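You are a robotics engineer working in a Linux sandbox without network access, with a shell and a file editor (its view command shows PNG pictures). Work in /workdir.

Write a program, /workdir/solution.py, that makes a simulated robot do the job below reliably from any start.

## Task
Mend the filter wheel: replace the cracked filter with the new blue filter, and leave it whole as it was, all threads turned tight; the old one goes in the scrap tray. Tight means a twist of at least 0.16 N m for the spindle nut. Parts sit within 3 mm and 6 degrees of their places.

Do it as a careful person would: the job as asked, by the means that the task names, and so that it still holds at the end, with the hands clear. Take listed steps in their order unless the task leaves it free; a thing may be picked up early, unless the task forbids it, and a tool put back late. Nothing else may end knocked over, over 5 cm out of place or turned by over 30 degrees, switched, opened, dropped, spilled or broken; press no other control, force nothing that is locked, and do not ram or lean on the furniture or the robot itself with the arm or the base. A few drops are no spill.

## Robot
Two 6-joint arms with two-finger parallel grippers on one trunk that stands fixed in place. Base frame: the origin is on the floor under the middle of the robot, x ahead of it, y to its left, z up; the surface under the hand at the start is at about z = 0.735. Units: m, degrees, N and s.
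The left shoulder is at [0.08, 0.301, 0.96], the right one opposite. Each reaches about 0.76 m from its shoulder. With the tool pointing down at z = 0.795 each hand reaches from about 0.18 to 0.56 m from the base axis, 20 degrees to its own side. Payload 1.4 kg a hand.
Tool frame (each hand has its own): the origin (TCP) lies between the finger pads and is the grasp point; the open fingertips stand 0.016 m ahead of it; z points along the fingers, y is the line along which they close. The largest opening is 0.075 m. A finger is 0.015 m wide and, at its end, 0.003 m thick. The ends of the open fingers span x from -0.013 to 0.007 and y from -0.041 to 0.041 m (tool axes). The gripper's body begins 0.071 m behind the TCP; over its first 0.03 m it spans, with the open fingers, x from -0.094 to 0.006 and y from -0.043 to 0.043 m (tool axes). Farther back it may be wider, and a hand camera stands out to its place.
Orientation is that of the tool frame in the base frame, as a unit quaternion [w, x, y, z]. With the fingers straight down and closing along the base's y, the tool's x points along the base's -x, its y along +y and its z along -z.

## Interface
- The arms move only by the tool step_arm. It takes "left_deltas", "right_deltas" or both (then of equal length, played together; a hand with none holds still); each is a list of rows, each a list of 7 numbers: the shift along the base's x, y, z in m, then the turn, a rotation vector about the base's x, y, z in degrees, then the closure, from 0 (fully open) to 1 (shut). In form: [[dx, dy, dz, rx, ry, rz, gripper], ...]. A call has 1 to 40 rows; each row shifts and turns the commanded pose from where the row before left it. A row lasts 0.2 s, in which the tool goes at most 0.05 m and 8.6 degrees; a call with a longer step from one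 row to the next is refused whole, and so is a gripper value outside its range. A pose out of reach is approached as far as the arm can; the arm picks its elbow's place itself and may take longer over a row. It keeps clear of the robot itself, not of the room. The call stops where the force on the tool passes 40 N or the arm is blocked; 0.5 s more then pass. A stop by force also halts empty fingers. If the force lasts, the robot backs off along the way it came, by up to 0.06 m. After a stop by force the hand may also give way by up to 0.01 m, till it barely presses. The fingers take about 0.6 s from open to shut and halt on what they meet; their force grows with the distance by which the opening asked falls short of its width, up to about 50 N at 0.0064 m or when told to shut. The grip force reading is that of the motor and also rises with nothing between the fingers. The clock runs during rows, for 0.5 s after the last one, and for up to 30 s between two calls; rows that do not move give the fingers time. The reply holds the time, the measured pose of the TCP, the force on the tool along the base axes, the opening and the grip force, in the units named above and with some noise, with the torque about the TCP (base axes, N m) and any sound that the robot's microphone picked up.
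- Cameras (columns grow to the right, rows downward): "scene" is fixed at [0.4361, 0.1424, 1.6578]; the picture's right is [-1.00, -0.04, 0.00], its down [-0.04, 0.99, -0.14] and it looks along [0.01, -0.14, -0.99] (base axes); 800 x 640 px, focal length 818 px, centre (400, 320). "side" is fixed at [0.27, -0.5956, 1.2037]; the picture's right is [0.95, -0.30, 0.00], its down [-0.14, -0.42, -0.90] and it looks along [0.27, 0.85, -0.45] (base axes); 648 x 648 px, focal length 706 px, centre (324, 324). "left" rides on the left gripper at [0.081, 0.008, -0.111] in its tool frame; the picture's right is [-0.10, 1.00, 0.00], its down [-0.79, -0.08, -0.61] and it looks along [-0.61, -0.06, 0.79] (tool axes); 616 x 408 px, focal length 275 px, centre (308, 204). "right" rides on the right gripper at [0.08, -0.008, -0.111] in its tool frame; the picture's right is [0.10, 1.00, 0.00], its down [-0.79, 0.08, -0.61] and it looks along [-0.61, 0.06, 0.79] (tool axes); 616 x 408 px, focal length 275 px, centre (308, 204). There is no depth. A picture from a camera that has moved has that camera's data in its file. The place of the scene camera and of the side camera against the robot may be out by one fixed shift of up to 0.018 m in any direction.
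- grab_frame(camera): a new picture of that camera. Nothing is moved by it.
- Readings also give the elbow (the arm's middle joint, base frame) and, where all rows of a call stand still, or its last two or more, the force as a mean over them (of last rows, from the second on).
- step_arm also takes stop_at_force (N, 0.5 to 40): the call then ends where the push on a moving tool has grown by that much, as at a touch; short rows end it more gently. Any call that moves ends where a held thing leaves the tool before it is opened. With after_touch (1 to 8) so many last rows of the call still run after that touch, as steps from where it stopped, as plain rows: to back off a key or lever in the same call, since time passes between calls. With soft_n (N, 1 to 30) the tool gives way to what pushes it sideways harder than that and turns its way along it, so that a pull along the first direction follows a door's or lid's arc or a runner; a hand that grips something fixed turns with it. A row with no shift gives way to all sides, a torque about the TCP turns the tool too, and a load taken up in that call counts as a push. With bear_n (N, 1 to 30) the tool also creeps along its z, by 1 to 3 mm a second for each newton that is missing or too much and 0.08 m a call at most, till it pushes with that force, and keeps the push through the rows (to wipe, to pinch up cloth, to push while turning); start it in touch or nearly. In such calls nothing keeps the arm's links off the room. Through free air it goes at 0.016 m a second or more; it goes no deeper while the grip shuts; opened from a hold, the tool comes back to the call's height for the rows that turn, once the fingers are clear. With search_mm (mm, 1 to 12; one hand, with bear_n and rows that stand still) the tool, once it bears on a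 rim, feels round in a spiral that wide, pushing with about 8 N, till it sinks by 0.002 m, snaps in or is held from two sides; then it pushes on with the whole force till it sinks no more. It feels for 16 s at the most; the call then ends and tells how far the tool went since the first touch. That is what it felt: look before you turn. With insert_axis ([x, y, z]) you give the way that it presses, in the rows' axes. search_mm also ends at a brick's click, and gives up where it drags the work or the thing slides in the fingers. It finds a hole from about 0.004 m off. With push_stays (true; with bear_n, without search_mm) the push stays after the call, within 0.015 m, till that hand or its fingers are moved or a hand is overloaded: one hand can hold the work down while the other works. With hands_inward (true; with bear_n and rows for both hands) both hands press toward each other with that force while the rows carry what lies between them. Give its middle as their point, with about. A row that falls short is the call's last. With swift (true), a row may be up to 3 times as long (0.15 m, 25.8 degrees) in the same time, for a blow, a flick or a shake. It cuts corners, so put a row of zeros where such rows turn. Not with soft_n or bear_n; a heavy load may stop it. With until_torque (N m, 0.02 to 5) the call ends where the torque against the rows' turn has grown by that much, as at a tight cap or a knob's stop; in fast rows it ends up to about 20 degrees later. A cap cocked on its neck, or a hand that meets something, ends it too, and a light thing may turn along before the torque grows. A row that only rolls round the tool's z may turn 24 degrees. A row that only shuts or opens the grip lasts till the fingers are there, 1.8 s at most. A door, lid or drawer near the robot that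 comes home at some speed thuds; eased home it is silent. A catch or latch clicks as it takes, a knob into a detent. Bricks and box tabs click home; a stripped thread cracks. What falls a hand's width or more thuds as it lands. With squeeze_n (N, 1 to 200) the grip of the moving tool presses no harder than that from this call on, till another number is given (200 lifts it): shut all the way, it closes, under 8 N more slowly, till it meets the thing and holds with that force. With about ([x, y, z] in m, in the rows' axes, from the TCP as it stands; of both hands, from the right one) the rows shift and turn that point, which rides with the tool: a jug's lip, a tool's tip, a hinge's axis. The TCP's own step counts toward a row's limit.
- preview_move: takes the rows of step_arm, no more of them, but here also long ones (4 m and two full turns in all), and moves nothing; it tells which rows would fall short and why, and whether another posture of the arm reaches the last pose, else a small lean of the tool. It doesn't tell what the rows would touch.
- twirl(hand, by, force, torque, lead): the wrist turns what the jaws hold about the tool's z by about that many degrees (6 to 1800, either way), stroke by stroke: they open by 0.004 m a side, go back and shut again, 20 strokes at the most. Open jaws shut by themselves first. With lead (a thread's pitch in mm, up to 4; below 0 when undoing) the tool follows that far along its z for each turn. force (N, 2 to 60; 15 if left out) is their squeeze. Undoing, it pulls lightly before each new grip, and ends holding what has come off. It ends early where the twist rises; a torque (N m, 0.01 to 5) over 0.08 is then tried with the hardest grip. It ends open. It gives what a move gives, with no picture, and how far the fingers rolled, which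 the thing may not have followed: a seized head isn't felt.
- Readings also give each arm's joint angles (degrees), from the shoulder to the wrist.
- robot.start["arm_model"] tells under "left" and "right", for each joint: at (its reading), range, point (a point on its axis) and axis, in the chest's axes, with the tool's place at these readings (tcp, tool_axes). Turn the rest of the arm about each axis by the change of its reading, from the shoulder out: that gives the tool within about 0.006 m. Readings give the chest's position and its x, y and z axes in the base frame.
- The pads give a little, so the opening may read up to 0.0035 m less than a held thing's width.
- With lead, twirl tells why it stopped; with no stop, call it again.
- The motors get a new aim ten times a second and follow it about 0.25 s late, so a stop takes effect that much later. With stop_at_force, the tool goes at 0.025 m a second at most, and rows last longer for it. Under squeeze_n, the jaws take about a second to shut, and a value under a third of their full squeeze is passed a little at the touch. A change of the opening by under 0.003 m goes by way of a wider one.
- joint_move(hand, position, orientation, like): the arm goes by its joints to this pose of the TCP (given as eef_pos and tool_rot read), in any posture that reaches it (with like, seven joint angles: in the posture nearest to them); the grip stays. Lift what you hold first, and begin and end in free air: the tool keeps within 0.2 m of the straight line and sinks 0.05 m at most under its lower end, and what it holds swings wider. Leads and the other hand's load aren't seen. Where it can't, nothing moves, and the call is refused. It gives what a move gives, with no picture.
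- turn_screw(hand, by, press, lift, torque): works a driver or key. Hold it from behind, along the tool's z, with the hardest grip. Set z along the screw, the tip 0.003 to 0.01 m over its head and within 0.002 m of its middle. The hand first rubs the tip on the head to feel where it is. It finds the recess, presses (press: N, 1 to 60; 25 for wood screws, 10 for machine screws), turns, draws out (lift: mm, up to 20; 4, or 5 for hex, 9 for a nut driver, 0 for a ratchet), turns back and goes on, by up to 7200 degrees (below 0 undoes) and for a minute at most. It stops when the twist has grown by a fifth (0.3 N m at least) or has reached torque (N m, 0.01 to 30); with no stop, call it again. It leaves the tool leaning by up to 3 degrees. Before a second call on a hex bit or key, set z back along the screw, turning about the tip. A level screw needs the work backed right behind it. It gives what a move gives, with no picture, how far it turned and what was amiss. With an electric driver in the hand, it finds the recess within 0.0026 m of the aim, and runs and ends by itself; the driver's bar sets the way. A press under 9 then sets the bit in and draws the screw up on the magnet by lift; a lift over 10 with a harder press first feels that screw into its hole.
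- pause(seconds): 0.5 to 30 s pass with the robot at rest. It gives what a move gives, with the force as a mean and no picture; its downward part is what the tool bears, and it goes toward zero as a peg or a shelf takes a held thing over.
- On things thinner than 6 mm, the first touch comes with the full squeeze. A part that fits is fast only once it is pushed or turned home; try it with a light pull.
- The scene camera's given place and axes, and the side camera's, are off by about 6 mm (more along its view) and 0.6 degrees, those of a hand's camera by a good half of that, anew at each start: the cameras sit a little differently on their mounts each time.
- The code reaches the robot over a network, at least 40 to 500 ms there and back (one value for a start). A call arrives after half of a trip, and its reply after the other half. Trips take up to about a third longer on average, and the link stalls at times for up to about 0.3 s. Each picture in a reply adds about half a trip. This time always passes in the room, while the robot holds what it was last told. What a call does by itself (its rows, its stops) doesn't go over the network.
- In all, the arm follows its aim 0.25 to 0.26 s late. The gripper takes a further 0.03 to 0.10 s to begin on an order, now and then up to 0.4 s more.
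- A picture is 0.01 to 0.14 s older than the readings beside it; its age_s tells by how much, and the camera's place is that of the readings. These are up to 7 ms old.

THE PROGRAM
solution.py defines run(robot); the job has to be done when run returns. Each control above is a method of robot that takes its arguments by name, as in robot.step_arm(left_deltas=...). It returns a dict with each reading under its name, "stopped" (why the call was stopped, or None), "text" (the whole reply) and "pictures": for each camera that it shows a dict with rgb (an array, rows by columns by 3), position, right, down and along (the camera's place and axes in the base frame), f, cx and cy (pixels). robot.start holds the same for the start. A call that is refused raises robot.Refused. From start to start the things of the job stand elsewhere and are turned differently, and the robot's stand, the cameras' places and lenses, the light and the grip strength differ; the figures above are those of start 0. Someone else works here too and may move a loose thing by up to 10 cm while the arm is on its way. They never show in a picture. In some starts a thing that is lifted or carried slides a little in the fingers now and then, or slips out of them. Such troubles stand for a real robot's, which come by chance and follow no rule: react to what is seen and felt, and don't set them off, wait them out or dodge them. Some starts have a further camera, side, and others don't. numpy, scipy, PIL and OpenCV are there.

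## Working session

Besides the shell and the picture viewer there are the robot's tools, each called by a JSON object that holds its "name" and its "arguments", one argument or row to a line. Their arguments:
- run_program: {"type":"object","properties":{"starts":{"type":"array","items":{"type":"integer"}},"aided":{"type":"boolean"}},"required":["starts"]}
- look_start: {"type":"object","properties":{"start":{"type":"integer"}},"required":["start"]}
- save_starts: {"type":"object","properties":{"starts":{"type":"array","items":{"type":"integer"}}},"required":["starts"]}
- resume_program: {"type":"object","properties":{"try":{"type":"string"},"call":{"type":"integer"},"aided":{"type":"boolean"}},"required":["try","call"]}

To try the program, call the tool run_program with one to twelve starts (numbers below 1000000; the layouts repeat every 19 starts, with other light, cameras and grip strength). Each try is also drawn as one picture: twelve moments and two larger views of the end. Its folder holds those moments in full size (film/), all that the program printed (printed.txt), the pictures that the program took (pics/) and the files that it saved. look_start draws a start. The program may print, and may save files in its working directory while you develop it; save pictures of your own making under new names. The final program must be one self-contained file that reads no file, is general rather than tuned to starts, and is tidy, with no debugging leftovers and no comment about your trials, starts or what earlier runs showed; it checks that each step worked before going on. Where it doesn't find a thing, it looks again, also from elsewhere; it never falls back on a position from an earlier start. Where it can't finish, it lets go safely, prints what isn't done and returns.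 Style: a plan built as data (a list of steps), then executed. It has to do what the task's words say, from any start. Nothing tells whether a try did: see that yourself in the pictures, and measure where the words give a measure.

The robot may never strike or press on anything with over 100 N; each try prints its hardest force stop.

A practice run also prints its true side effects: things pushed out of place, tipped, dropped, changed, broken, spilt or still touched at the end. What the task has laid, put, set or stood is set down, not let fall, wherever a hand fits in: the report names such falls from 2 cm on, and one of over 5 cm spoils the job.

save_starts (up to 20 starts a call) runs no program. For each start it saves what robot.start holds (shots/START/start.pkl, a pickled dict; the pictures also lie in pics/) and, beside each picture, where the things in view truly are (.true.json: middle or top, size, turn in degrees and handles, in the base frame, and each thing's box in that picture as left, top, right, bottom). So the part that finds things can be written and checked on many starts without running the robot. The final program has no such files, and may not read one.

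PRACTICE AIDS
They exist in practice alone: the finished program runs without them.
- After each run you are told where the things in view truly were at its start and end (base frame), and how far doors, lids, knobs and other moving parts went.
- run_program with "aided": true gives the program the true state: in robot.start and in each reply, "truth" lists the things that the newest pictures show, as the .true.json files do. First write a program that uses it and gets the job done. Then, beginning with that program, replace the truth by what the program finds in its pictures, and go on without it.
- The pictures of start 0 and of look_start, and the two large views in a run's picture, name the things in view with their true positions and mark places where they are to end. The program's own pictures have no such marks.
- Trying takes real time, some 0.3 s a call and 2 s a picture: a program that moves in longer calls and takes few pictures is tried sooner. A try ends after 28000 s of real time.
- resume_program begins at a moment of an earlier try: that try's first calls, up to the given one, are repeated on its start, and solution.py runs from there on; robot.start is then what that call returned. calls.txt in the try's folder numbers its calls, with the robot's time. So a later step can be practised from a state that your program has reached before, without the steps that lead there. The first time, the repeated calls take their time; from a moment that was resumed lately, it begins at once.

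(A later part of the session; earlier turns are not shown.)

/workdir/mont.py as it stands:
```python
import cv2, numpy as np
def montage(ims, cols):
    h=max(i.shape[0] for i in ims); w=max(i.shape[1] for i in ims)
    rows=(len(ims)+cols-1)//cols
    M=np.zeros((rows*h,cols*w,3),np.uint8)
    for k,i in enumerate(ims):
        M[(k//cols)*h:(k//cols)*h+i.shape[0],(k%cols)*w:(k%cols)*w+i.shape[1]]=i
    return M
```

{"name": "run_program", "arguments": {
  "starts": [400,401,402,403,404,405,406,407,408,409,410,411]
}}

```text
start 400: the program ran to its end; ended at 1275 s after 1008 calls; force stops 0; side effects: none; picture: runs/052_start400/film.png
truly, at the start (base frame, m): filter module middle [0.514, 0.092, 0.786], turned -55.0 degrees; blue filter middle [0.579, -0.062, 0.744], turned -6.0 degrees; baffle ring middle [0.477, 0.066, 0.786], turned -55.0 degrees; teal filter middle [0.518, 0.047, 0.776], turned -55.0 degrees; baffle ring middle [0.518, 0.047, 0.786], turned -55.0 degrees; green filter middle [0.555, 0.072, 0.776], turned -55.0 degrees; baffle ring middle [0.555, 0.072, 0.786], turned -55.0 degrees; yellow filter middle [0.551, 0.117, 0.776], turned -55.0 degrees; baffle ring middle [0.551, 0.117, 0.786], turned -55.0 degrees; red filter middle [0.51, 0.136, 0.776], turned -55.0 degrees; baffle ring middle [0.51, 0.136, 0.786], turned -55.0 degrees; purple filter middle [0.473, 0.111, 0.776], turned -55.0 degrees; baffle ring middle [0.473, 0.111, 0.786], turned -55.0 degrees; wheel cover middle [0.514, 0.092, 0.801], turned -55.0 degrees; belt pulley middle [0.514, 0.092, 0.818], turned -55.0 degrees; spindle nut middle [0.514, 0.092, 0.834], turned -55.0 degrees
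truly, at the end (base frame, m): filter module middle [0.514, 0.092, 0.786], turned -55.0 degrees; blue filter middle [0.477, 0.066, 0.776], turned -6.0 degrees; baffle ring middle [0.477, 0.067, 0.786], turned -64.0 degrees; teal filter middle [0.518, 0.047, 0.776], turned -55.0 degrees; baffle ring middle [0.518, 0.047, 0.786], turned -55.0 degrees; green filter middle [0.555, 0.072, 0.776], turned -55.0 degrees; baffle ring middle [0.554, 0.073, 0.786], turned -56.0 degrees; yellow filter middle [0.551, 0.117, 0.776], turned -55.0 degrees; baffle ring middle [0.551, 0.118, 0.786], turned -55.0 degrees; red filter middle [0.51, 0.136, 0.776], turned -55.0 degrees; baffle ring middle [0.511, 0.137, 0.786], turned -56.0 degrees; purple filter middle [0.473, 0.111, 0.776], turned -55.0 degrees; baffle ring middle [0.474, 0.111, 0.786], turned -55.0 degrees; wheel cover middle [0.514, 0.092, 0.801], turned -55.0 degrees; belt pulley middle [0.514, 0.091, 0.818], turned -55.0 degrees; spindle nut middle [0.514, 0.092, 0.834], turned 37.0 degrees
Done.

start 401: the program ran to its end; ended at 1033 s after 840 calls; force stops 0; side effects: none; picture: runs/052_start401/film.png
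truly, at the start (base frame, m): filter module middle [0.512, 0.176, 0.786], turned -125.0 degrees; blue filter middle [0.564, -0.073, 0.744], turned 121.0 degrees; baffle ring middle [0.476, 0.202, 0.786], turned -125.0 degrees; teal filter middle [0.472, 0.157, 0.776], turned -125.0 degrees; baffle ring middle [0.472, 0.157, 0.786], turned -125.0 degrees; green filter middle [0.509, 0.132, 0.776], turned -125.0 degrees; baffle ring middle [0.509, 0.132, 0.786], turned -125.0 degrees; yellow filter middle [0.549, 0.151, 0.776], turned -125.0 degrees; baffle ring middle [0.549, 0.151, 0.786], turned -125.0 degrees; red filter middle [0.553, 0.195, 0.776], turned -125.0 degrees; baffle ring middle [0.553, 0.195, 0.786], turned -125.0 degrees; purple filter middle [0.516, 0.221, 0.776], turned -125.0 degrees; baffle ring middle [0.516, 0.221, 0.786], turned -125.0 degrees; wheel cover middle [0.512, 0.176, 0.801], turned -125.0 degrees; belt pulley middle [0.512, 0.176, 0.818], turned -125.0 degrees; spindle nut middle [0.512, 0.176, 0.834], turned -125.0 degrees
truly, at the end (base frame, m): filter module middle [0.512, 0.176, 0.786], turned -125.0 degrees; blue filter middle [0.475, 0.203, 0.776], turned 120.0 degrees; baffle ring middle [0.475, 0.203, 0.786], turned -125.0 degrees; teal filter middle [0.472, 0.157, 0.776], turned -125.0 degrees; baffle ring middle [0.472, 0.158, 0.786], turned -125.0 degrees; green filter middle [0.509, 0.132, 0.776], turned -125.0 degrees; baffle ring middle [0.509, 0.132, 0.786], turned -125.0 degrees; yellow filter middle [0.549, 0.151, 0.776], turned -125.0 degrees; baffle ring middle [0.549, 0.151, 0.786], turned -125.0 degrees; red filter middle [0.553, 0.195, 0.776], turned -125.0 degrees; baffle ring middle [0.553, 0.195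, 0.786], turned -125.0 degrees; purple filter middle [0.516, 0.221, 0.776], turned -125.0 degrees; baffle ring middle [0.516, 0.221, 0.786], turned -125.0 degrees; wheel cover middle [0.513, 0.176, 0.801], turned -125.0 degrees; belt pulley middle [0.513, 0.176, 0.818], turned -120.0 degrees; spindle nut middle [0.512, 0.176, 0.834], turned -135.0 degrees
Done.

start 402: the program ran to its end; ended at 1131 s after 838 calls; force stops 0; side effects: none; picture: runs/052_start402/film.png
truly, at the start (base frame, m): filter module middle [0.531, 0.198, 0.786], turned -142.0 degrees; blue filter middle [0.496, -0.033, 0.744], turned -43.0 degrees; baffle ring middle [0.503, 0.233, 0.786], turned -142.0 degrees; teal filter middle [0.486, 0.191, 0.776], turned -142.0 degrees; baffle ring middle [0.486, 0.191, 0.786], turned -142.0 degrees; green filter middle [0.514, 0.156, 0.776], turned -142.0 degrees; baffle ring middle [0.514, 0.156, 0.786], turned -142.0 degrees; yellow filter middle [0.559, 0.162, 0.776], turned -142.0 degrees; baffle ring middle [0.559, 0.162, 0.786], turned -142.0 degrees; red filter middle [0.575, 0.204, 0.776], turned -142.0 degrees; baffle ring middle [0.575, 0.204, 0.786], turned -142.0 degrees; purple filter middle [0.548, 0.239, 0.776], turned -142.0 degrees; baffle ring middle [0.548, 0.239, 0.786], turned -142.0 degrees; wheel cover middle [0.531, 0.198, 0.801], turned -142.0 degrees; belt pulley middle [0.531, 0.198, 0.818], turned -142.0 degrees; spindle nut middle [0.531, 0.198, 0.834], turned -142.0 degrees
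truly, at the end (base frame, m): filter module middle [0.531, 0.198, 0.786], turned -142.0 degrees; blue filter middle [0.503, 0.233, 0.776], turned -42.0 degrees; baffle ring middle [0.503, 0.232, 0.786], turned -143.0 degrees; teal filter middle [0.487, 0.191, 0.776], turned -142.0 degrees; baffle ring middle [0.487, 0.191, 0.786], turned -142.0 degrees; green filter middle [0.514, 0.156, 0.776], turned -142.0 degrees; baffle ring middle [0.514, 0.156, 0.786], turned -142.0 degrees; yellow filter middle [0.559, 0.162, 0.776], turned -142.0 degrees; baffle ring middle [0.559, 0.162, 0.786], turned -142.0 degrees; red filter middle [0.575, 0.204, 0.776], turned -142.0 degrees; baffle ring middle [0.575, 0.204, 0.786], turned -142.0 degrees; purple filter middle [0.547, 0.239, 0.776], turned -142.0 degrees; baffle ring middle [0.547, 0.239, 0.786], turned -142.0 degrees; wheel cover middle [0.531, 0.197, 0.801], turned -142.0 degrees; belt pulley middle [0.531, 0.198, 0.818], turned -139.0 degrees; spindle nut middle [0.531, 0.198, 0.834], turned -29.0 degrees
Done.

start 403: the program ran to its end; ended at 1037 s after 839 calls; force stops 0; side effects: none; picture: runs/052_start403/film.png
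truly, at the start (base frame, m): filter module middle [0.539, 0.208, 0.786], turned -97.0 degrees; blue filter middle [0.534, 0.041, 0.744], turned 63.0 degrees; baffle ring middle [0.494, 0.214, 0.786], turned -97.0 degrees; teal filter middle [0.511, 0.172, 0.776], turned -97.0 degrees; baffle ring middle [0.511, 0.172, 0.786], turned -97.0 degrees; green filter middle [0.556, 0.166, 0.776], turned -97.0 degrees; baffle ring middle [0.556, 0.166, 0.786], turned -97.0 degrees; yellow filter middle [0.583, 0.202, 0.776], turned -97.0 degrees; baffle ring middle [0.583, 0.202, 0.786], turned -97.0 degrees; red filter middle [0.566, 0.244, 0.776], turned -97.0 degrees; baffle ring middle [0.566, 0.244, 0.786], turned -97.0 degrees; purple filter middle [0.521, 0.249, 0.776], turned -97.0 degrees; baffle ring middle [0.521, 0.249, 0.786], turned -97.0 degrees; wheel cover middle [0.539, 0.208, 0.801], turned -97.0 degrees; belt pulley middle [0.539, 0.208, 0.818], turned -97.0 degrees; spindle nut middle [0.539, 0.208, 0.834], turned -97.0 degrees
truly, at the end (base frame, m): filter module middle [0.539, 0.208, 0.786], turned -97.0 degrees; blue filter middle [0.494, 0.214, 0.776], turned 63.0 degrees; baffle ring middle [0.494, 0.214, 0.786], turned -98.0 degrees; teal filter middle [0.511, 0.172, 0.776], turned -97.0 degrees; baffle ring middle [0.512, 0.172, 0.786], turned -97.0 degrees; green filter middle [0.556, 0.166, 0.776], turned -97.0 degrees; baffle ring middle [0.556, 0.167, 0.786], turned -97.0 degrees; yellow filter middle [0.583, 0.202, 0.776], turned -97.0 degrees; baffle ring middle [0.583, 0.202, 0.786], turned -97.0 degrees; red filter middle [0.566, 0.244, 0.776], turned -97.0 degrees; baffle ring middle [0.566, 0.243, 0.786], turned -97.0 degrees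; purple filter middle [0.521, 0.249, 0.776], turned -97.0 degrees; baffle ring middle [0.521, 0.249, 0.786], turned -97.0 degrees; wheel cover middle [0.538, 0.208, 0.801], turned -98.0 degrees; belt pulley middle [0.538, 0.208, 0.818], turned -94.0 degrees; spindle nut middle [0.539, 0.208, 0.834], turned 21.0 degrees
Done.

start 404: the program ran to its end; ended at 1466 s after 1077 calls; force stops 0; side effects: none; picture: runs/052_start404/film.png
truly, at the start (base frame, m): filter module middle [0.541, 0.162, 0.786], turned -86.0 degrees; blue filter middle [0.76, 0.084, 0.744], turned 83.0 degrees; baffle ring middle [0.496, 0.159, 0.786], turned -86.0 degrees; teal filter middle [0.521, 0.121, 0.776], turned -86.0 degrees; baffle ring middle [0.521, 0.121, 0.786], turned -86.0 degrees; green filter middle [0.566, 0.124, 0.776], turned -86.0 degrees; baffle ring middle [0.566, 0.124, 0.786], turned -86.0 degrees; yellow filter middle [0.586, 0.165, 0.776], turned -86.0 degrees; baffle ring middle [0.586, 0.165, 0.786], turned -86.0 degrees; red filter middle [0.561, 0.202, 0.776], turned -86.0 degrees; baffle ring middle [0.561, 0.202, 0.786], turned -86.0 degrees; purple filter middle [0.516, 0.199, 0.776], turned -86.0 degrees; baffle ring middle [0.516, 0.199, 0.786], turned -86.0 degrees; wheel cover middle [0.541, 0.162, 0.801], turned -86.0 degrees; belt pulley middle [0.541, 0.162, 0.818], turned -86.0 degrees; spindle nut middle [0.541, 0.162, 0.834], turned -86.0 degrees
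truly, at the end (base frame, m): filter module middle [0.541, 0.162, 0.786], turned -86.0 degrees; blue filter middle [0.496, 0.158, 0.776], turned 147.0 degrees; baffle ring middle [0.495, 0.158, 0.786], turned -86.0 degrees; teal filter middle [0.521, 0.121, 0.776], turned -86.0 degrees; baffle ring middle [0.522, 0.121, 0.786], turned -86.0 degrees; green filter middle [0.566, 0.125, 0.776], turned -86.0 degrees; baffle ring middle [0.566, 0.125, 0.786], turned -86.0 degrees; yellow filter middle [0.586, 0.165, 0.776], turned -86.0 degrees; baffle ring middle [0.586, 0.165, 0.786], turned -86.0 degrees; red filter middle [0.561, 0.202, 0.776], turned -86.0 degrees; baffle ring middle [0.56, 0.202, 0.786], turned -86.0 degrees; purple filter middle [0.516, 0.199, 0.776], turned -86.0 degrees; baffle ring middle [0.516, 0.199, 0.786], turned -86.0 degrees; wheel cover middle [0.541, 0.161, 0.801], turned -85.0 degrees; belt pulley middle [0.542, 0.162, 0.818], turned -42.0 degrees; spindle nut middle [0.541, 0.162, 0.834], turned 78.0 degrees
Done.

start 405: the program ran to its end; ended at 1504 s after 1056 calls; force stops 0; side effects: none; picture: runs/052_start405/film.png
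truly, at the start (base frame, m): filter module middle [0.545, 0.126, 0.786], turned -77.0 degrees; blue filter middle [0.541, -0.026, 0.744], turned 30.0 degrees; baffle ring middle [0.502, 0.116, 0.786], turned -77.0 degrees; teal filter middle [0.532, 0.083, 0.776], turned -77.0 degrees; baffle ring middle [0.532, 0.083, 0.786], turned -77.0 degrees; green filter middle [0.576, 0.093, 0.776], turned -77.0 degrees; baffle ring middle [0.576, 0.093, 0.786], turned -77.0 degrees; yellow filter middle [0.589, 0.136, 0.776], turned -77.0 degrees; baffle ring middle [0.589, 0.136, 0.786], turned -77.0 degrees; red filter middle [0.558, 0.169, 0.776], turned -77.0 degrees; baffle ring middle [0.558, 0.169, 0.786], turned -77.0 degrees; purple filter middle [0.515, 0.159, 0.776], turned -77.0 degrees; baffle ring middle [0.515, 0.159, 0.786], turned -77.0 degrees; wheel cover middle [0.545, 0.126, 0.801], turned -77.0 degrees; belt pulley middle [0.545, 0.126, 0.818], turned -77.0 degrees; spindle nut middle [0.545, 0.126, 0.834], turned -77.0 degrees
truly, at the end (base frame, m): filter module middle [0.545, 0.126, 0.786], turned -77.0 degrees; blue filter middle [0.501, 0.115, 0.776], turned 54.0 degrees; baffle ring middle [0.501, 0.115, 0.786], turned -67.0 degrees; teal filter middle [0.532, 0.083, 0.776], turned -77.0 degrees; baffle ring middle [0.533, 0.083, 0.786], turned -77.0 degrees; green filter middle [0.576, 0.093, 0.776], turned -77.0 degrees; baffle ring middle [0.576, 0.093, 0.786], turned -77.0 degrees; yellow filter middle [0.589, 0.136, 0.776], turned -77.0 degrees; baffle ring middle [0.589, 0.136, 0.786], turned -77.0 degrees; red filter middle [0.558, 0.169, 0.776], turned -77.0 degrees; baffle ring middle [0.558, 0.168, 0.786], turned -77.0 degrees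; purple filter middle [0.515, 0.159, 0.776], turned -77.0 degrees; baffle ring middle [0.515, 0.158, 0.786], turned -77.0 degrees; wheel cover middle [0.546, 0.125, 0.801], turned -76.0 degrees; belt pulley middle [0.546, 0.125, 0.818], turned -68.0 degrees; spindle nut middle [0.545, 0.126, 0.834], turned 24.0 degrees
unscrew spindle nut: the spindle nut slipped out of the fingers
unscrew spindle nut: the spindle nut slipped out of the fingers
fit spindle nut: the spindle nut slipped out of the fingers
Done.

start 406: the program ran to its end; ended at 904 s after 745 calls; force stops 0; side effects: none; picture: runs/052_start406/film.png
truly, at the start (base frame, m): filter module middle [0.528, 0.209, 0.786], turned -24.0 degrees; blue filter middle [0.381, 0.11, 0.744], turned 146.0 degrees; baffle ring middle [0.51, 0.167, 0.786], turned -24.0 degrees; teal filter middle [0.555, 0.172, 0.776], turned -24.0 degrees; baffle ring middle [0.555, 0.172, 0.786], turned -24.0 degrees; green filter middle [0.573, 0.213, 0.776], turned -24.0 degrees; baffle ring middle [0.573, 0.213, 0.786], turned -24.0 degrees; yellow filter middle [0.547, 0.25, 0.776], turned -24.0 degrees; baffle ring middle [0.547, 0.25, 0.786], turned -24.0 degrees; red filter middle [0.502, 0.245, 0.776], turned -24.0 degrees; baffle ring middle [0.502, 0.245, 0.786], turned -24.0 degrees; purple filter middle [0.484, 0.204, 0.776], turned -24.0 degrees; baffle ring middle [0.484, 0.204, 0.786], turned -24.0 degrees; wheel cover middle [0.528, 0.209, 0.801], turned -24.0 degrees; belt pulley middle [0.528, 0.209, 0.818], turned -24.0 degrees; spindle nut middle [0.528, 0.209, 0.834], turned -24.0 degrees
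truly, at the end (base frame, m): filter module middle [0.528, 0.209, 0.786], turned -24.0 degrees; blue filter middle [0.51, 0.168, 0.776], turned 146.0 degrees; baffle ring middle [0.51, 0.168, 0.786], turned -25.0 degrees; teal filter middle [0.555, 0.172, 0.776], turned -24.0 degrees; baffle ring middle [0.555, 0.173, 0.786], turned -24.0 degrees; green filter middle [0.573, 0.214, 0.776], turned -24.0 degrees; baffle ring middle [0.573, 0.214, 0.786], turned -24.0 degrees; yellow filter middle [0.547, 0.25, 0.776], turned -24.0 degrees; baffle ring middle [0.546, 0.25, 0.786], turned -24.0 degrees; red filter middle [0.502, 0.245, 0.776], turned -24.0 degrees; baffle ring middle [0.502, 0.245, 0.786], turned -24.0 degrees; purple filter middle [0.484, 0.204, 0.776], turned -24.0 degrees; baffle ring middle [0.484, 0.204, 0.786], turned -23.0 degrees; wheel cover middle [0.529, 0.209, 0.801], turned -23.0 degrees; belt pulley middle [0.529, 0.209, 0.818], turned -28.0 degrees; spindle nut middle [0.528, 0.209, 0.834], turned 91.0 degrees
Done.

start 407: the program ran to its end; ended at 1124 s after 793 calls; force stops 0; side effects: none; picture: runs/052_start407/film.png
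truly, at the start (base frame, m): filter module middle [0.495, 0.144, 0.786], turned -87.0 degrees; blue filter middle [0.54, -0.018, 0.744], turned 46.0 degrees; baffle ring middle [0.45, 0.141, 0.786], turned -87.0 degrees; teal filter middle [0.475, 0.103, 0.776], turned -87.0 degrees; baffle ring middle [0.475, 0.103, 0.786], turned -87.0 degrees; green filter middle [0.52, 0.106, 0.776], turned -87.0 degrees; baffle ring middle [0.52, 0.106, 0.786], turned -87.0 degrees; yellow filter middle [0.54, 0.146, 0.776], turned -87.0 degrees; baffle ring middle [0.54, 0.146, 0.786], turned -87.0 degrees; red filter middle [0.516, 0.184, 0.776], turned -87.0 degrees; baffle ring middle [0.516, 0.184, 0.786], turned -87.0 degrees; purple filter middle [0.471, 0.181, 0.776], turned -87.0 degrees; baffle ring middle [0.471, 0.181, 0.786], turned -87.0 degrees; wheel cover middle [0.495, 0.144, 0.801], turned -87.0 degrees; belt pulley middle [0.495, 0.144, 0.818], turned -87.0 degrees; spindle nut middle [0.495, 0.144, 0.834], turned -87.0 degrees
truly, at the end (base frame, m): filter module middle [0.495, 0.144, 0.786], turned -87.0 degrees; blue filter middle [0.45, 0.141, 0.776], turned 47.0 degrees; baffle ring middle [0.45, 0.141, 0.786], turned -87.0 degrees; teal filter middle [0.475, 0.103, 0.776], turned -87.0 degrees; baffle ring middle [0.475, 0.104, 0.786], turned -87.0 degrees; green filter middle [0.519, 0.106, 0.776], turned -87.0 degrees; baffle ring middle [0.519, 0.106, 0.786], turned -87.0 degrees; yellow filter middle [0.54, 0.146, 0.776], turned -87.0 degrees; baffle ring middle [0.54, 0.146, 0.786], turned -87.0 degrees; red filter middle [0.516, 0.183, 0.776], turned -87.0 degrees; baffle ring middle [0.516, 0.183, 0.786], turned -87.0 degrees; purple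 filter middle [0.471, 0.181, 0.776], turned -87.0 degrees; baffle ring middle [0.471, 0.181, 0.786], turned -87.0 degrees; wheel cover middle [0.495, 0.144, 0.801], turned -87.0 degrees; belt pulley middle [0.495, 0.143, 0.818], turned -86.0 degrees; spindle nut middle [0.495, 0.144, 0.834], turned 23.0 degrees
fit new filter: the new filter has moved
Done.

start 408: the program ran to its end; ended at 1149 s after 959 calls; force stops 0; side effects: none; picture: runs/052_start408/film.png
truly, at the start (base frame, m): filter module middle [0.539, 0.185, 0.786], turned -87.0 degrees; blue filter middle [0.689, -0.205, 0.744], turned 105.0 degrees; baffle ring middle [0.494, 0.183, 0.786], turned -87.0 degrees; teal filter middle [0.519, 0.145, 0.776], turned -87.0 degrees; baffle ring middle [0.519, 0.145, 0.786], turned -87.0 degrees; green filter middle [0.564, 0.147, 0.776], turned -87.0 degrees; baffle ring middle [0.564, 0.147, 0.786], turned -87.0 degrees; yellow filter middle [0.584, 0.187, 0.776], turned -87.0 degrees; baffle ring middle [0.584, 0.187, 0.786], turned -87.0 degrees; red filter middle [0.56, 0.225, 0.776], turned -87.0 degrees; baffle ring middle [0.56, 0.225, 0.786], turned -87.0 degrees; purple filter middle [0.515, 0.223, 0.776], turned -87.0 degrees; baffle ring middle [0.515, 0.223, 0.786], turned -87.0 degrees; wheel cover middle [0.539, 0.185, 0.801], turned -87.0 degrees; belt pulley middle [0.539, 0.185, 0.818], turned -87.0 degrees; spindle nut middle [0.539, 0.185, 0.834], turned -87.0 degrees
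truly, at the end (base frame, m): filter module middle [0.539, 0.185, 0.786], turned -87.0 degrees; blue filter middle [0.494, 0.182, 0.776], turned 104.0 degrees; baffle ring middle [0.494, 0.182, 0.786], turned -88.0 degrees; teal filter middle [0.519, 0.144, 0.776], turned -87.0 degrees; baffle ring middle [0.519, 0.144, 0.786], turned -87.0 degrees; green filter middle [0.564, 0.147, 0.776], turned -87.0 degrees; baffle ring middle [0.564, 0.148, 0.786], turned -87.0 degrees; yellow filter middle [0.584, 0.188, 0.776], turned -87.0 degrees; baffle ring middle [0.584, 0.188, 0.786], turned -87.0 degrees; red filter middle [0.56, 0.225, 0.776], turned -87.0 degrees; baffle ring middle [0.56, 0.225, 0.786], turned -87.0 degrees; purple filter middle [0.515, 0.223, 0.776], turned -87.0 degrees; baffle ring middle [0.515, 0.222, 0.786], turned -87.0 degrees; wheel cover middle [0.54, 0.185, 0.801], turned -87.0 degrees; belt pulley middle [0.54, 0.185, 0.818], turned -67.0 degrees; spindle nut middle [0.539, 0.185, 0.834], turned -17.0 degrees
scrap cracked filter: the cracked filter is not where it was
Done.

start 409: the program ran to its end; ended at 1192 s after 848 calls; force stops 0; side effects: none; picture: runs/052_start409/film.png
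truly, at the start (base frame, m): filter module middle [0.517, 0.167, 0.786], turned -118.0 degrees; blue filter middle [0.643, -0.03, 0.744], turned 171.0 degrees; baffle ring middle [0.477, 0.188, 0.786], turned -118.0 degrees; teal filter middle [0.479, 0.143, 0.776], turned -118.0 degrees; baffle ring middle [0.479, 0.143, 0.786], turned -118.0 degrees; green filter middle [0.519, 0.122, 0.776], turned -118.0 degrees; baffle ring middle [0.519, 0.122, 0.786], turned -118.0 degrees; yellow filter middle [0.557, 0.146, 0.776], turned -118.0 degrees; baffle ring middle [0.557, 0.146, 0.786], turned -118.0 degrees; red filter middle [0.555, 0.191, 0.776], turned -118.0 degrees; baffle ring middle [0.555, 0.191, 0.786], turned -118.0 degrees; purple filter middle [0.516, 0.212, 0.776], turned -118.0 degrees; baffle ring middle [0.516, 0.212, 0.786], turned -118.0 degrees; wheel cover middle [0.517, 0.167, 0.801], turned -118.0 degrees; belt pulley middle [0.517, 0.167, 0.818], turned -118.0 degrees; spindle nut middle [0.517, 0.167, 0.834], turned -118.0 degrees
truly, at the end (base frame, m): filter module middle [0.517, 0.167, 0.786], turned -118.0 degrees; blue filter middle [0.478, 0.187, 0.776], turned 170.0 degrees; baffle ring middle [0.478, 0.187, 0.786], turned -119.0 degrees; teal filter middle [0.479, 0.142, 0.776], turned -117.0 degrees; baffle ring middle [0.479, 0.142, 0.786], turned -119.0 degrees; green filter middle [0.519, 0.122, 0.776], turned -118.0 degrees; baffle ring middle [0.519, 0.122, 0.786], turned -118.0 degrees; yellow filter middle [0.557, 0.146, 0.776], turned -118.0 degrees; baffle ring middle [0.557, 0.146, 0.786], turned -118.0 degrees; red filter middle [0.555, 0.191, 0.776], turned -118.0 degrees; baffle ring middle [0.555, 0.191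, 0.786], turned -118.0 degrees; purple filter middle [0.515, 0.212, 0.776], turned -118.0 degrees; baffle ring middle [0.515, 0.211, 0.786], turned -118.0 degrees; wheel cover middle [0.517, 0.167, 0.801], turned -118.0 degrees; belt pulley middle [0.517, 0.167, 0.818], turned -113.0 degrees; spindle nut middle [0.517, 0.167, 0.834], turned 2.0 degrees
set aside belt pulley: the belt pulley slipped out of the fingers
Done.

start 410: the program ran to its end; ended at 1453 s after 1017 calls; force stops 0; side effects: none; picture: runs/052_start410/film.png
truly, at the start (base frame, m): filter module middle [0.511, 0.062, 0.786], turned -103.0 degrees; blue filter middle [0.552, -0.119, 0.744], turned -127.0 degrees; baffle ring middle [0.468, 0.072, 0.786], turned -103.0 degrees; teal filter middle [0.481, 0.029, 0.776], turned -103.0 degrees; baffle ring middle [0.481, 0.029, 0.786], turned -103.0 degrees; green filter middle [0.525, 0.019, 0.776], turned -103.0 degrees; baffle ring middle [0.525, 0.019, 0.786], turned -103.0 degrees; yellow filter middle [0.555, 0.052, 0.776], turned -103.0 degrees; baffle ring middle [0.555, 0.052, 0.786], turned -103.0 degrees; red filter middle [0.542, 0.095, 0.776], turned -103.0 degrees; baffle ring middle [0.542, 0.095, 0.786], turned -103.0 degrees; purple filter middle [0.498, 0.105, 0.776], turned -103.0 degrees; baffle ring middle [0.498, 0.105, 0.786], turned -103.0 degrees; wheel cover middle [0.511, 0.062, 0.801], turned -103.0 degrees; belt pulley middle [0.511, 0.062, 0.818], turned -103.0 degrees; spindle nut middle [0.511, 0.062, 0.834], turned -103.0 degrees
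truly, at the end (base frame, m): filter module middle [0.511, 0.062, 0.786], turned -103.0 degrees; blue filter middle [0.468, 0.073, 0.776], turned -128.0 degrees; baffle ring middle [0.467, 0.073, 0.786], turned -102.0 degrees; teal filter middle [0.481, 0.029, 0.776], turned -103.0 degrees; baffle ring middle [0.481, 0.03, 0.786], turned -103.0 degrees; green filter middle [0.525, 0.019, 0.776], turned -103.0 degrees; baffle ring middle [0.525, 0.02, 0.786], turned -103.0 degrees; yellow filter middle [0.555, 0.052, 0.776], turned -103.0 degrees; baffle ring middle [0.555, 0.052, 0.786], turned -103.0 degrees; red filter middle [0.542, 0.095, 0.776], turned -103.0 degrees; baffle ring middle [0.542, 0.095, 0.786], turned -103.0 degrees; purple filter middle [0.498, 0.105, 0.776], turned -103.0 degrees; baffle ring middle [0.498, 0.105, 0.786], turned -103.0 degrees; wheel cover middle [0.512, 0.062, 0.801], turned -102.0 degrees; belt pulley middle [0.512, 0.062, 0.818], turned -48.0 degrees; spindle nut middle [0.511, 0.062, 0.834], turned -28.0 degrees
scrap cracked filter: the cracked filter is not where it was
Done.

start 411: the program ran to its end; ended at 1550 s after 1171 calls; force stops 0; side effects: none; picture: runs/052_start411/film.png
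truly, at the start (base frame, m): filter module middle [0.537, 0.092, 0.786], turned -91.0 degrees; blue filter middle [0.541, -0.088, 0.744], turned 133.0 degrees; baffle ring middle [0.492, 0.093, 0.786], turned -91.0 degrees; teal filter middle [0.514, 0.054, 0.776], turned -91.0 degrees; baffle ring middle [0.514, 0.054, 0.786], turned -91.0 degrees; baffle ring middle [0.559, 0.053, 0.786], turned -91.0 degrees; yellow filter middle [0.582, 0.092, 0.776], turned -91.0 degrees; baffle ring middle [0.582, 0.092, 0.786], turned -91.0 degrees; red filter middle [0.56, 0.131, 0.776], turned -91.0 degrees; baffle ring middle [0.56, 0.131, 0.786], turned -91.0 degrees; purple filter middle [0.515, 0.132, 0.776], turned -91.0 degrees; baffle ring middle [0.515, 0.132, 0.786], turned -91.0 degrees; wheel cover middle [0.537, 0.092, 0.801], turned -91.0 degrees; belt pulley middle [0.537, 0.092, 0.818], turned -91.0 degrees; spindle nut middle [0.537, 0.092, 0.834], turned -91.0 degrees; cracked filter middle [0.492, 0.093, 0.776], turned -91.0 degrees
truly, at the end (base frame, m): filter module middle [0.537, 0.092, 0.786], turned -91.0 degrees; blue filter middle [0.492, 0.093, 0.776], turned 133.0 degrees; baffle ring middle [0.492, 0.093, 0.786], turned -91.0 degrees; teal filter middle [0.514, 0.054, 0.776], turned -91.0 degrees; baffle ring middle [0.514, 0.054, 0.786], turned -91.0 degrees; green filter middle [0.559, 0.053, 0.776], turned -91.0 degrees; baffle ring middle [0.559, 0.053, 0.786], turned -91.0 degrees; yellow filter middle [0.582, 0.092, 0.776], turned -91.0 degrees; baffle ring middle [0.582, 0.092, 0.786], turned -91.0 degrees; red filter middle [0.56, 0.131, 0.776], turned -91.0 degrees; baffle ring middle [0.56, 0.131, 0.786], turned -91.0 degrees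; purple filter middle [0.515, 0.131, 0.776], turned -91.0 degrees; baffle ring middle [0.515, 0.132, 0.786], turned -90.0 degrees; wheel cover middle [0.537, 0.092, 0.801], turned -91.0 degrees; belt pulley middle [0.537, 0.093, 0.818], turned -95.0 degrees; spindle nut middle [0.537, 0.092, 0.834], turned -2.0 degrees
fit wheel cover: the wheel cover does not go onto its seat
Done.
```

```bash
cd /workdir && cp solution.py old/final_052.py && cat ends.py && python3 ends.py 052 && ls runs/052_start400 runs/052_start400/film
```

```text
import sys,glob,cv2,numpy as np
from mont import montage
ims=[]
for d in sorted(glob.glob(f'runs/{sys.argv[1]}_*')):
    f=sorted(glob.glob(d+'/film/*.png'))[-1];i=cv2.imread(f);i=cv2.resize(i,None,fx=400/i.shape[1],fy=400/i.shape[1],interpolation=cv2.INTER_AREA)
    c=np.zeros((330,400,3),np.uint8);h=min(330,i.shape[0]);o=(i.shape[0]-h)//2;c[:h]=i[o:o+h];cv2.putText(c,d.split('_')[-1],(4,18),0,.6,(0,255,255),2);ims.append(c)
cv2.imwrite('v/a.png',montage(ims,4))
runs/052_start400:
calls.txt
film
film.png
pics
printed.txt
solution.py

runs/052_start400/film:
00_0s.png
01_37s.png
02_80s.png
03_116s.png
04_185s.png
05_292s.png
06_448s.png
07_583s.png
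08_718s.png
09_843s.png
10_1041s.png
11_1275s.png
```

View /workdir/v/a.png

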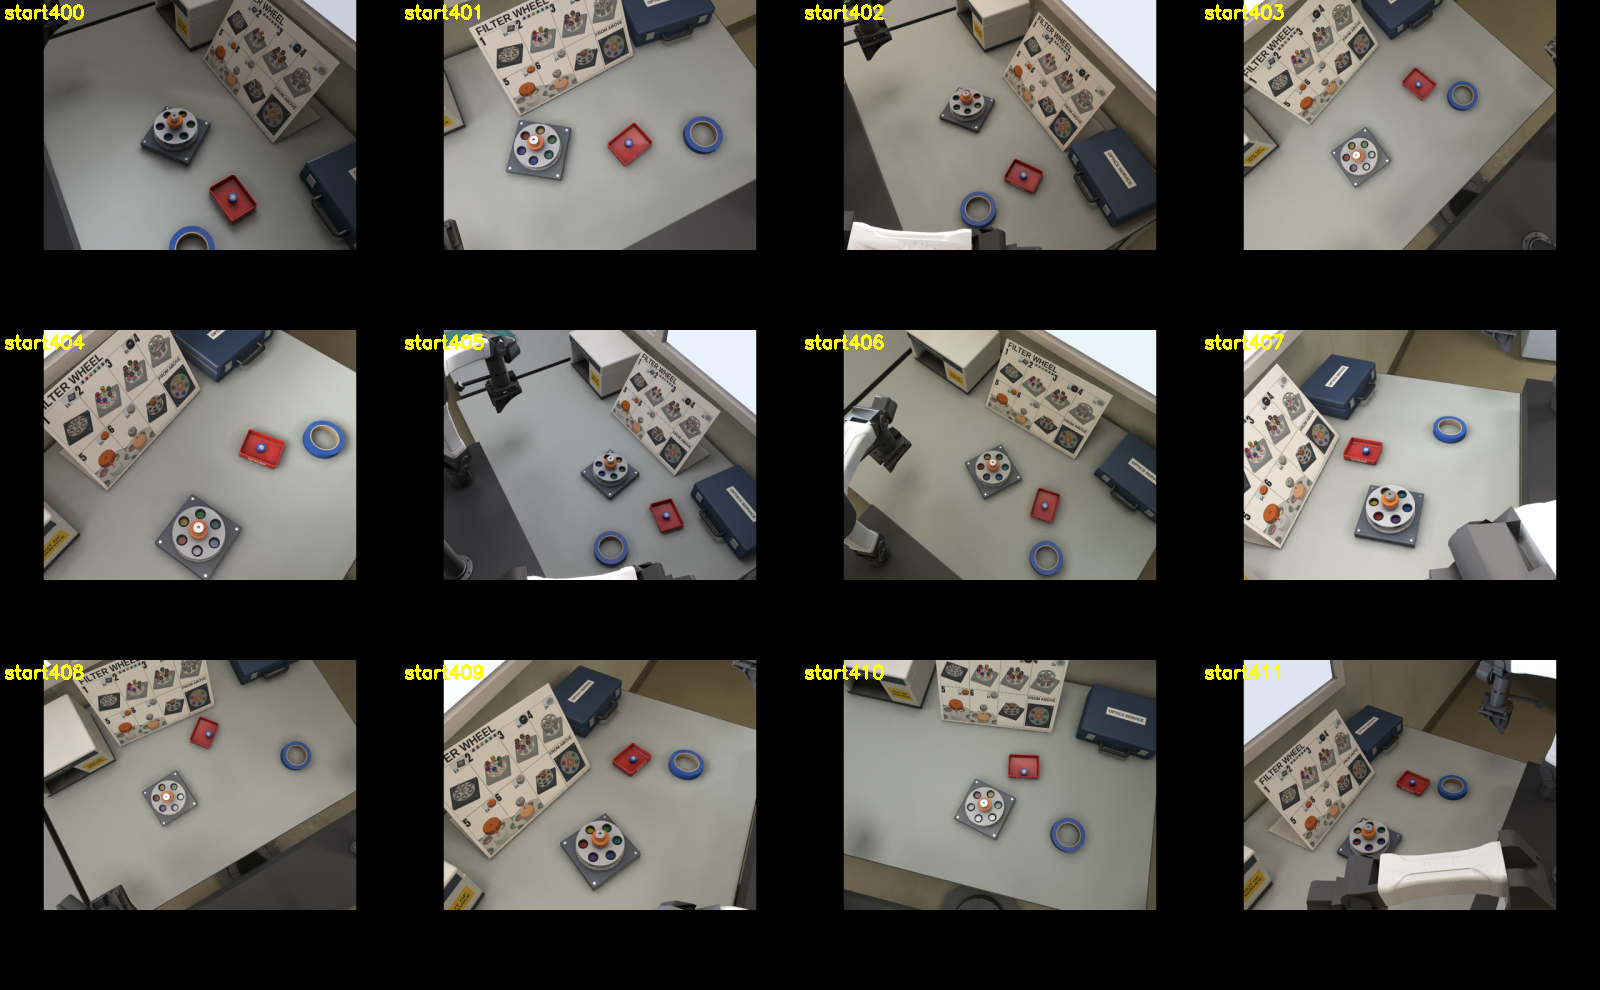

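```bash
cd /workdir && ls -la runs/051_start3{22,24,25,27,30}/ | grep -v state_ | head -60; cat x_drop2.py; cat t43.py; cat lib.py; sed -n 1,30p t25.py
```

```text
runs/051_start322/:
total 5080
drwxr-xr-x   2 agent agent    4096 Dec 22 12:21 .
drwxr-xr-x 208 agent agent   12288 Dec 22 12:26 ..
-rw-r--r--   1 agent agent   15397 Jan  1  1970 calls.txt
-rw-r--r--   1 agent agent 1160364 Jan  1  1970 film.png
-rw-r--r--   1 agent agent  104954 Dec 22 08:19 log.txt
-rw-r--r--   1 agent agent     793 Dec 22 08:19 printed.txt
-rw-r--r--   1 agent agent  105088 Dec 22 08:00 solution.py

runs/051_start324/:
total 4052
drwxr-xr-x   2 agent agent    4096 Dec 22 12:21 .
drwxr-xr-x 208 agent agent   12288 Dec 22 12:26 ..
-rw-r--r--   1 agent agent   23706 Jan  1  1970 calls.txt
-rw-r--r--   1 agent agent 1123307 Jan  1  1970 film.png
-rw-r--r--   1 agent agent  161404 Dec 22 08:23 log.txt
-rw-r--r--   1 agent agent     550 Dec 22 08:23 printed.txt
-rw-r--r--   1 agent agent  105088 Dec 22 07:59 solution.py

runs/051_start325/:
total 28212
drwxr-xr-x   2 agent agent     4096 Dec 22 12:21 .
drwxr-xr-x 208 agent agent    12288 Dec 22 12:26 ..
-rw-r--r--   1 agent agent     6217 Jan  1  1970 calls.txt
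-rw-r--r--   1 agent agent  1205436 Jan  1  1970 film.png
-rw-r--r--   1 agent agent    40631 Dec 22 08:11 log.txt
-rw-r--r--   1 agent agent      742 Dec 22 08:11 printed.txt
-rw-r--r--   1 agent agent 26722176 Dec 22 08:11 shots.pkl
-rw-r--r--   1 agent agent   105088 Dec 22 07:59 solution.py

runs/051_start327/:
total 3712
drwxr-xr-x   2 agent agent    4096 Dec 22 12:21 .
drwxr-xr-x 208 agent agent   12288 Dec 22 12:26 ..
-rw-r--r--   1 agent agent   20441 Jan  1  1970 calls.txt
-rw-r--r--   1 agent agent 1133558 Jan  1  1970 film.png
-rw-r--r--   1 agent agent  137131 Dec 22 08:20 log.txt
-rw-r--r--   1 agent agent     966 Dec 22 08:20 printed.txt
-rw-r--r--   1 agent agent  105088 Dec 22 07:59 solution.py

runs/051_start330/:
total 4228
drwxr-xr-x   2 agent agent    4096 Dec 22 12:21 .
drwxr-xr-x 208 agent agent   12288 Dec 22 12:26 ..
-rw-r--r--   1 agent agent   34162 Jan  1  1970 calls.txt
-rw-r--r--   1 agent agent 1127659 Jan  1  1970 film.png
-rw-r--r--   1 agent agent  218445 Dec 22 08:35 log.txt
-rw-r--r--   1 agent agent    1064 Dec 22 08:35 printed.txt
-rw-r--r--   1 agent agent  105088 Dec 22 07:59 solution.py
# dev: let held parts fall in mid-carry
import zlib
DROPS={}
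def plan_drops(robot):
    rng=np.random.default_rng(zlib.crc32(np.asarray(robot.start['pictures']['scene']['rgb']).tobytes()))
    for step in rng.choice(DROP_STEPS,DROP_COUNT,replace=False): DROPS[int(step)]=rng.uniform(.15,.95) if rng.random()<.55 or step<7 else 0
    log('DROPS',DROPS)
DROP_STEPS=[2,3,4,5,6,7,8,9,10,11];DROP_COUNT=2
_move=Arm.move
def move(s,goal,pace=0.025,**k):
    if not DEV.get('planned'): DEV['planned']=True;plan_drops(s.robot)
    if s.load and DEV.get('step') in DROPS and sys._getframe(1).f_code.co_name=='travel' and (apart(goal,s.place)>.05 or not DROPS[DEV['step']]):
        share=DROPS.pop(DEV['step']);part=s.load
        if share: _move(s,between(s.place,goal,100)[int(share*100)],pace)
        print('DROP',part.name,'at',(part.place[:3,3]-(0,0,TABLE))*1e3,'rel',_rel(part.place))
        d=unit(goal[:3,3]-s.place[:3,3])*.012;w=1-(part.grip.width+7)*MM/FULL_OPENING
        s.robot.step_arm(**{s.side+'_deltas':[[*map(float,d),0,0,0,float(w)]]*3})
        s.send([np.zeros(6)]*5)
    _move(s,goal,pace,**k)
Arm.move=move
_rescue=Handler.rescue
def rescue(s,part):
    try: _rescue(s,part)
    finally: print('rescue ends',part.name,part.lost,part.at and (part.place[:3,3]-(0,0,TABLE))*1e3,getattr(part.base,'name',None),truth_of(part))
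Handler.rescue=rescue
def truth_of(part):
    return [(t['centre'],t['tilt']) for t in DEV['truth'] if part.name.split()[-1] in t['name'] and 'module' not in t['name'] and (t['tilt']>8 or norm(np.array(t['centre'][:2])-part.place[:2,3])<.03)]
from t25 import *
job=job_at('049_start258',11);sc=job.scene;S=shots('049_start258');part=sc.things['spindle nut']
part.lost=part.fallen=True
views=[view_of(S[k]) for k in (191,192)]
_t=track;R=[]
def track(v,*a,**k):
    f=_t(v,*a,**k);R.append((v,a[0],f));return f
import lib;lib.track=track
m=sc.identify(views,part,np.array([479.3,45.7,775])*MM,0.05,0.5);print(m,part.place[:3,3])
pairs=list(zip(R[::2],R[1::2]))
pairs.sort(key=lambda p:-sum(x[2].count for x in p)/(15+sum(x[2].count/max(x[2].share,.01) for x in p)))
ims=[]
for p in pairs[:4]:
    print([(round(f.share,2),f.count,np.round(f.place[:3,3]*1e3)) for v,s,f in p])
    for v,s,f in p:
        c=v.project(f.place[:3,3]);ims.append(draw(v,[v.project(carry(f.place,s.outline(v,f.place,sc.screens(part))[0]))],(c[0]-50,c[1]-50,c[0]+50,c[1]+50),4))
cv2.imwrite('v/a.png',montage(ims,4))
import pickle,glob,sys,os
for _f in sorted(glob.glob('/workdir/src/[a-z]_*.py')): exec(open(_f).read())
from mont import montage
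np.set_printoptions(precision=2,suppress=True,linewidth=200)
def shots(run): return pickle.load(open(sorted(glob.glob('/workdir/runs/'+run+'*'))[0]+'/shots.pkl','rb'))
def view_of(s):
    g=s['given'];c=s['centre']+.5
    rgb=s['rgb'] if isinstance(s['rgb'],np.ndarray) else cv2.imdecode(np.frombuffer(s['rgb'],np.uint8),1)
    v=View(dict(right=g[:3,0],down=g[:3,1],along=g[:3,2],position=g[:3,3],rgb=rgb,f=s['f'],cx=c[0],cy=c[1]),s['camera']);v.fingers=s['fingers'] if isinstance(s['fingers'],np.ndarray) else cv2.imdecode(np.frombuffer(s['fingers'],np.uint8),0);v.tool=s.get('tool');return v
def draw(v,sets,box=None,z=3,label=''):
    x0,y0,x1,y1=box or (0,0,*v.rgb.shape[1::-1]);x0,y0=max(0,int(x0)),max(0,int(y0))
    i=v.rgb[y0:int(y1),x0:int(x1),::-1];i=(255*(i/255.)**0.7).astype(np.uint8);i=cv2.resize(i,None,fx=z,fy=z,interpolation=cv2.INTER_CUBIC)
    for P,col in zip(sets,[(0,255,0),(0,255,255),(255,0,255),(0,0,255)]*9):
        for u in P: cv2.circle(i,tuple(np.round((u-[x0,y0]+.5)*z-.5).astype(int).tolist()),1,col,-1)
    cv2.putText(i,label,(4,18),0,.6,(0,255,255),2);return i
def adjust(build,P,prior,obs,rounds=(3,3,2,2,2,2),verbose=True):
    """P: dict mm; prior: dict sigma mm (default 1); obs: list of dict(v,place,spread,others,kind)"""
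    names=list(P);P0=dict(P);P=dict(P)
    for o in obs:o['guess']=o['place'].copy()
    for reach in rounds:
        H=np.diag([prior.get(n,1.)**-2. for n in names]);g=H@np.array([P[n]-P0[n] for n in names])
        for o in obs:
            v=o['v'];mk=lambda Q:build({k:x*MM for k,x in Q.items()},o.get('kind'))
            sh=mk(P);f=track(v,sh,o['guess'],o['spread'],o.get('others',()),reaches=(reach,reach,2),start=o['place']);o['place']=pl=f.place;o['fit']=f;o['shape']=sh
            pts,tg,seen=sh.seen(v,pl,o.get('others',()));pts,tg=pts[seen],tg[seen];eye=carry(inv(pl),v.eye)
            U=v.project(carry(pl,pts));N=v.normals(carry(pl,pts),tg@pl[:3,:3].T);off,st=v.edges(U,N,reach)
            w=np.clip((st-3)/12,0,1)/(1+(off/(.2*reach))**2)/.4**2
            A=[]
            for n in names:
                q=mk({**P,n:P[n]+1e-4}).contour(eye)[0]
                A.append(((v.project(carry(pl,q[seen]))-U)*N).sum(1)/1e-4 if len(q)==len(seen) else 0*off)
            A=np.array(A).T
            B=np.array([((v.project(carry(nudged(pl,p),pts))-U)*N).sum(1)/p.sum() for p in np.diag([1e-3]*3+[1e-6]*3)]).T
            BB=inv(B.T@(w[:,None]*B)+np.diag(np.array(o['spread'],float)**-2));AB=A.T@(w[:,None]*B)
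            H+=A.T@(w[:,None]*A)-AB@BB@AB.T;g+=A.T@(w*-off)
        d=-np.linalg.solve(H,g)
        if verbose>1: print(d)
        for n,x in zip(names,d):P[n]+=x
    if verbose:
        print(' '.join(f"{n}={P[n]:.2f}({s:.2f})" for n,s in zip(names,np.sqrt(np.diag(inv(H))))));print('shares',np.array([o['fit'].share for o in obs]))
    return P
def sheet(obs,half=None,z=3,cols=4):
    ims=[]
    for o in obs:
        U=o['v'].project(carry(o['place'],o['shape'].outline(o['v'],o['place'],o.get('others',()))[0]));c=(U.max(0)+U.min(0))/2
        ims.append(draw(o['v'],[U],(c[0]-half,c[1]-half,c[0]+half,c[1]+half),z,f"{o['fit'].share:.2f}"))
    cv2.imwrite('/workdir/v/a.png',montage(ims,cols))
def true_module(S):
    """precise true module pose from the rounded centres of things on it"""
    T=[s['truth'] for s in S if sum(t['name']=='baffle ring' for t in s['truth'])>=5][0];M=[t for t in T if t['name']=='filter module'][0]
    P=np.array([t['centre'][:2] for t in T if t['name']=='baffle ring']);best=None
    for yaw in np.arange(-.5,.51,.05)+M['yaw']:
        Q=np.array(SLOTS)*MM@turn(UP*yaw)[:2,:2].T
        for dx in np.arange(-.5,.51,.05)*MM:
            for dy in np.arange(-.5,.51,.05)*MM:
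                c=np.array(M['centre'][:2])+(dx,dy);D=P[:,None]-(Q+c);e=D[np.arange(len(P)),norm(D,axis=2).argmin(1)]
                if abs(e).max()<=.5001*MM: best=(best or [])+[(yaw,*c)]
    y,a,b=np.mean(best,0);return pose(turn(UP*y),(a,b,TABLE))
def true_place(s,name,TM,height):
    mod,near=s['places']['module'][0],s['places'][name][0]
    if abs(wrap(heading(mod[:3,0])-heading(TM[:3,0])))>90: TM=TM@spun(180)
    W=mod@inv(TM);T=[t for t in s['truth'] if name.split()[-1] in t['name'] and t['name']!='filter module']
    if not T: return None,None
    t=min(T,key=lambda t:norm(carry(W,t['centre'])-near[:3,3]))
    return pose(turn(UP*heading(near[:3,0])),carry(W,t['centre'])-UP*height*MM/2),t
from lib import *
class Count: pass
class L(pickle.Unpickler):
    def persistent_load(s,p): return None if p[0]!='cls' else globals()[p[1]]
def job_at(run,step):
    job,_=L(open(glob.glob(f'runs/{run}*')[0]+f'/state_{step}.pkl','rb')).load()
    for k,new in make_things().items():
        old=job.scene.things[k];old.tint=new.tint
        if not hasattr(old,'posture'):
            new.at,new.lost=old.at,old.lost;old.__dict__.update(new.__dict__)
    return job
def chart(job,label=''):
    sc=job.scene;B=sc.bare.reshape(GRID.shape[1:]);V=sc.viewed.reshape(B.shape);im=np.dstack([60+100*V+95*B]*3).astype(np.uint8)
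    im=cv2.resize(im[::-1,::-1],None,fx=4,fy=4,interpolation=cv2.INTER_NEAREST)
    for t in sc.things.values():
        if t.at and not t.lost: x,y=t.place[:2,3];cv2.circle(im,(int((.675-y)*400),int((.915-x)*400)),int(t.radius*.4),(0,0,255),1)
    cv2.putText(im,label,(4,18),0,.6,(0,255,255),2);return im
if __name__=='__main__':
    cv2.imwrite('v/a.png',montage([chart(job_at(*a.split(':')),a) for a in sys.argv[1:]],3))
```

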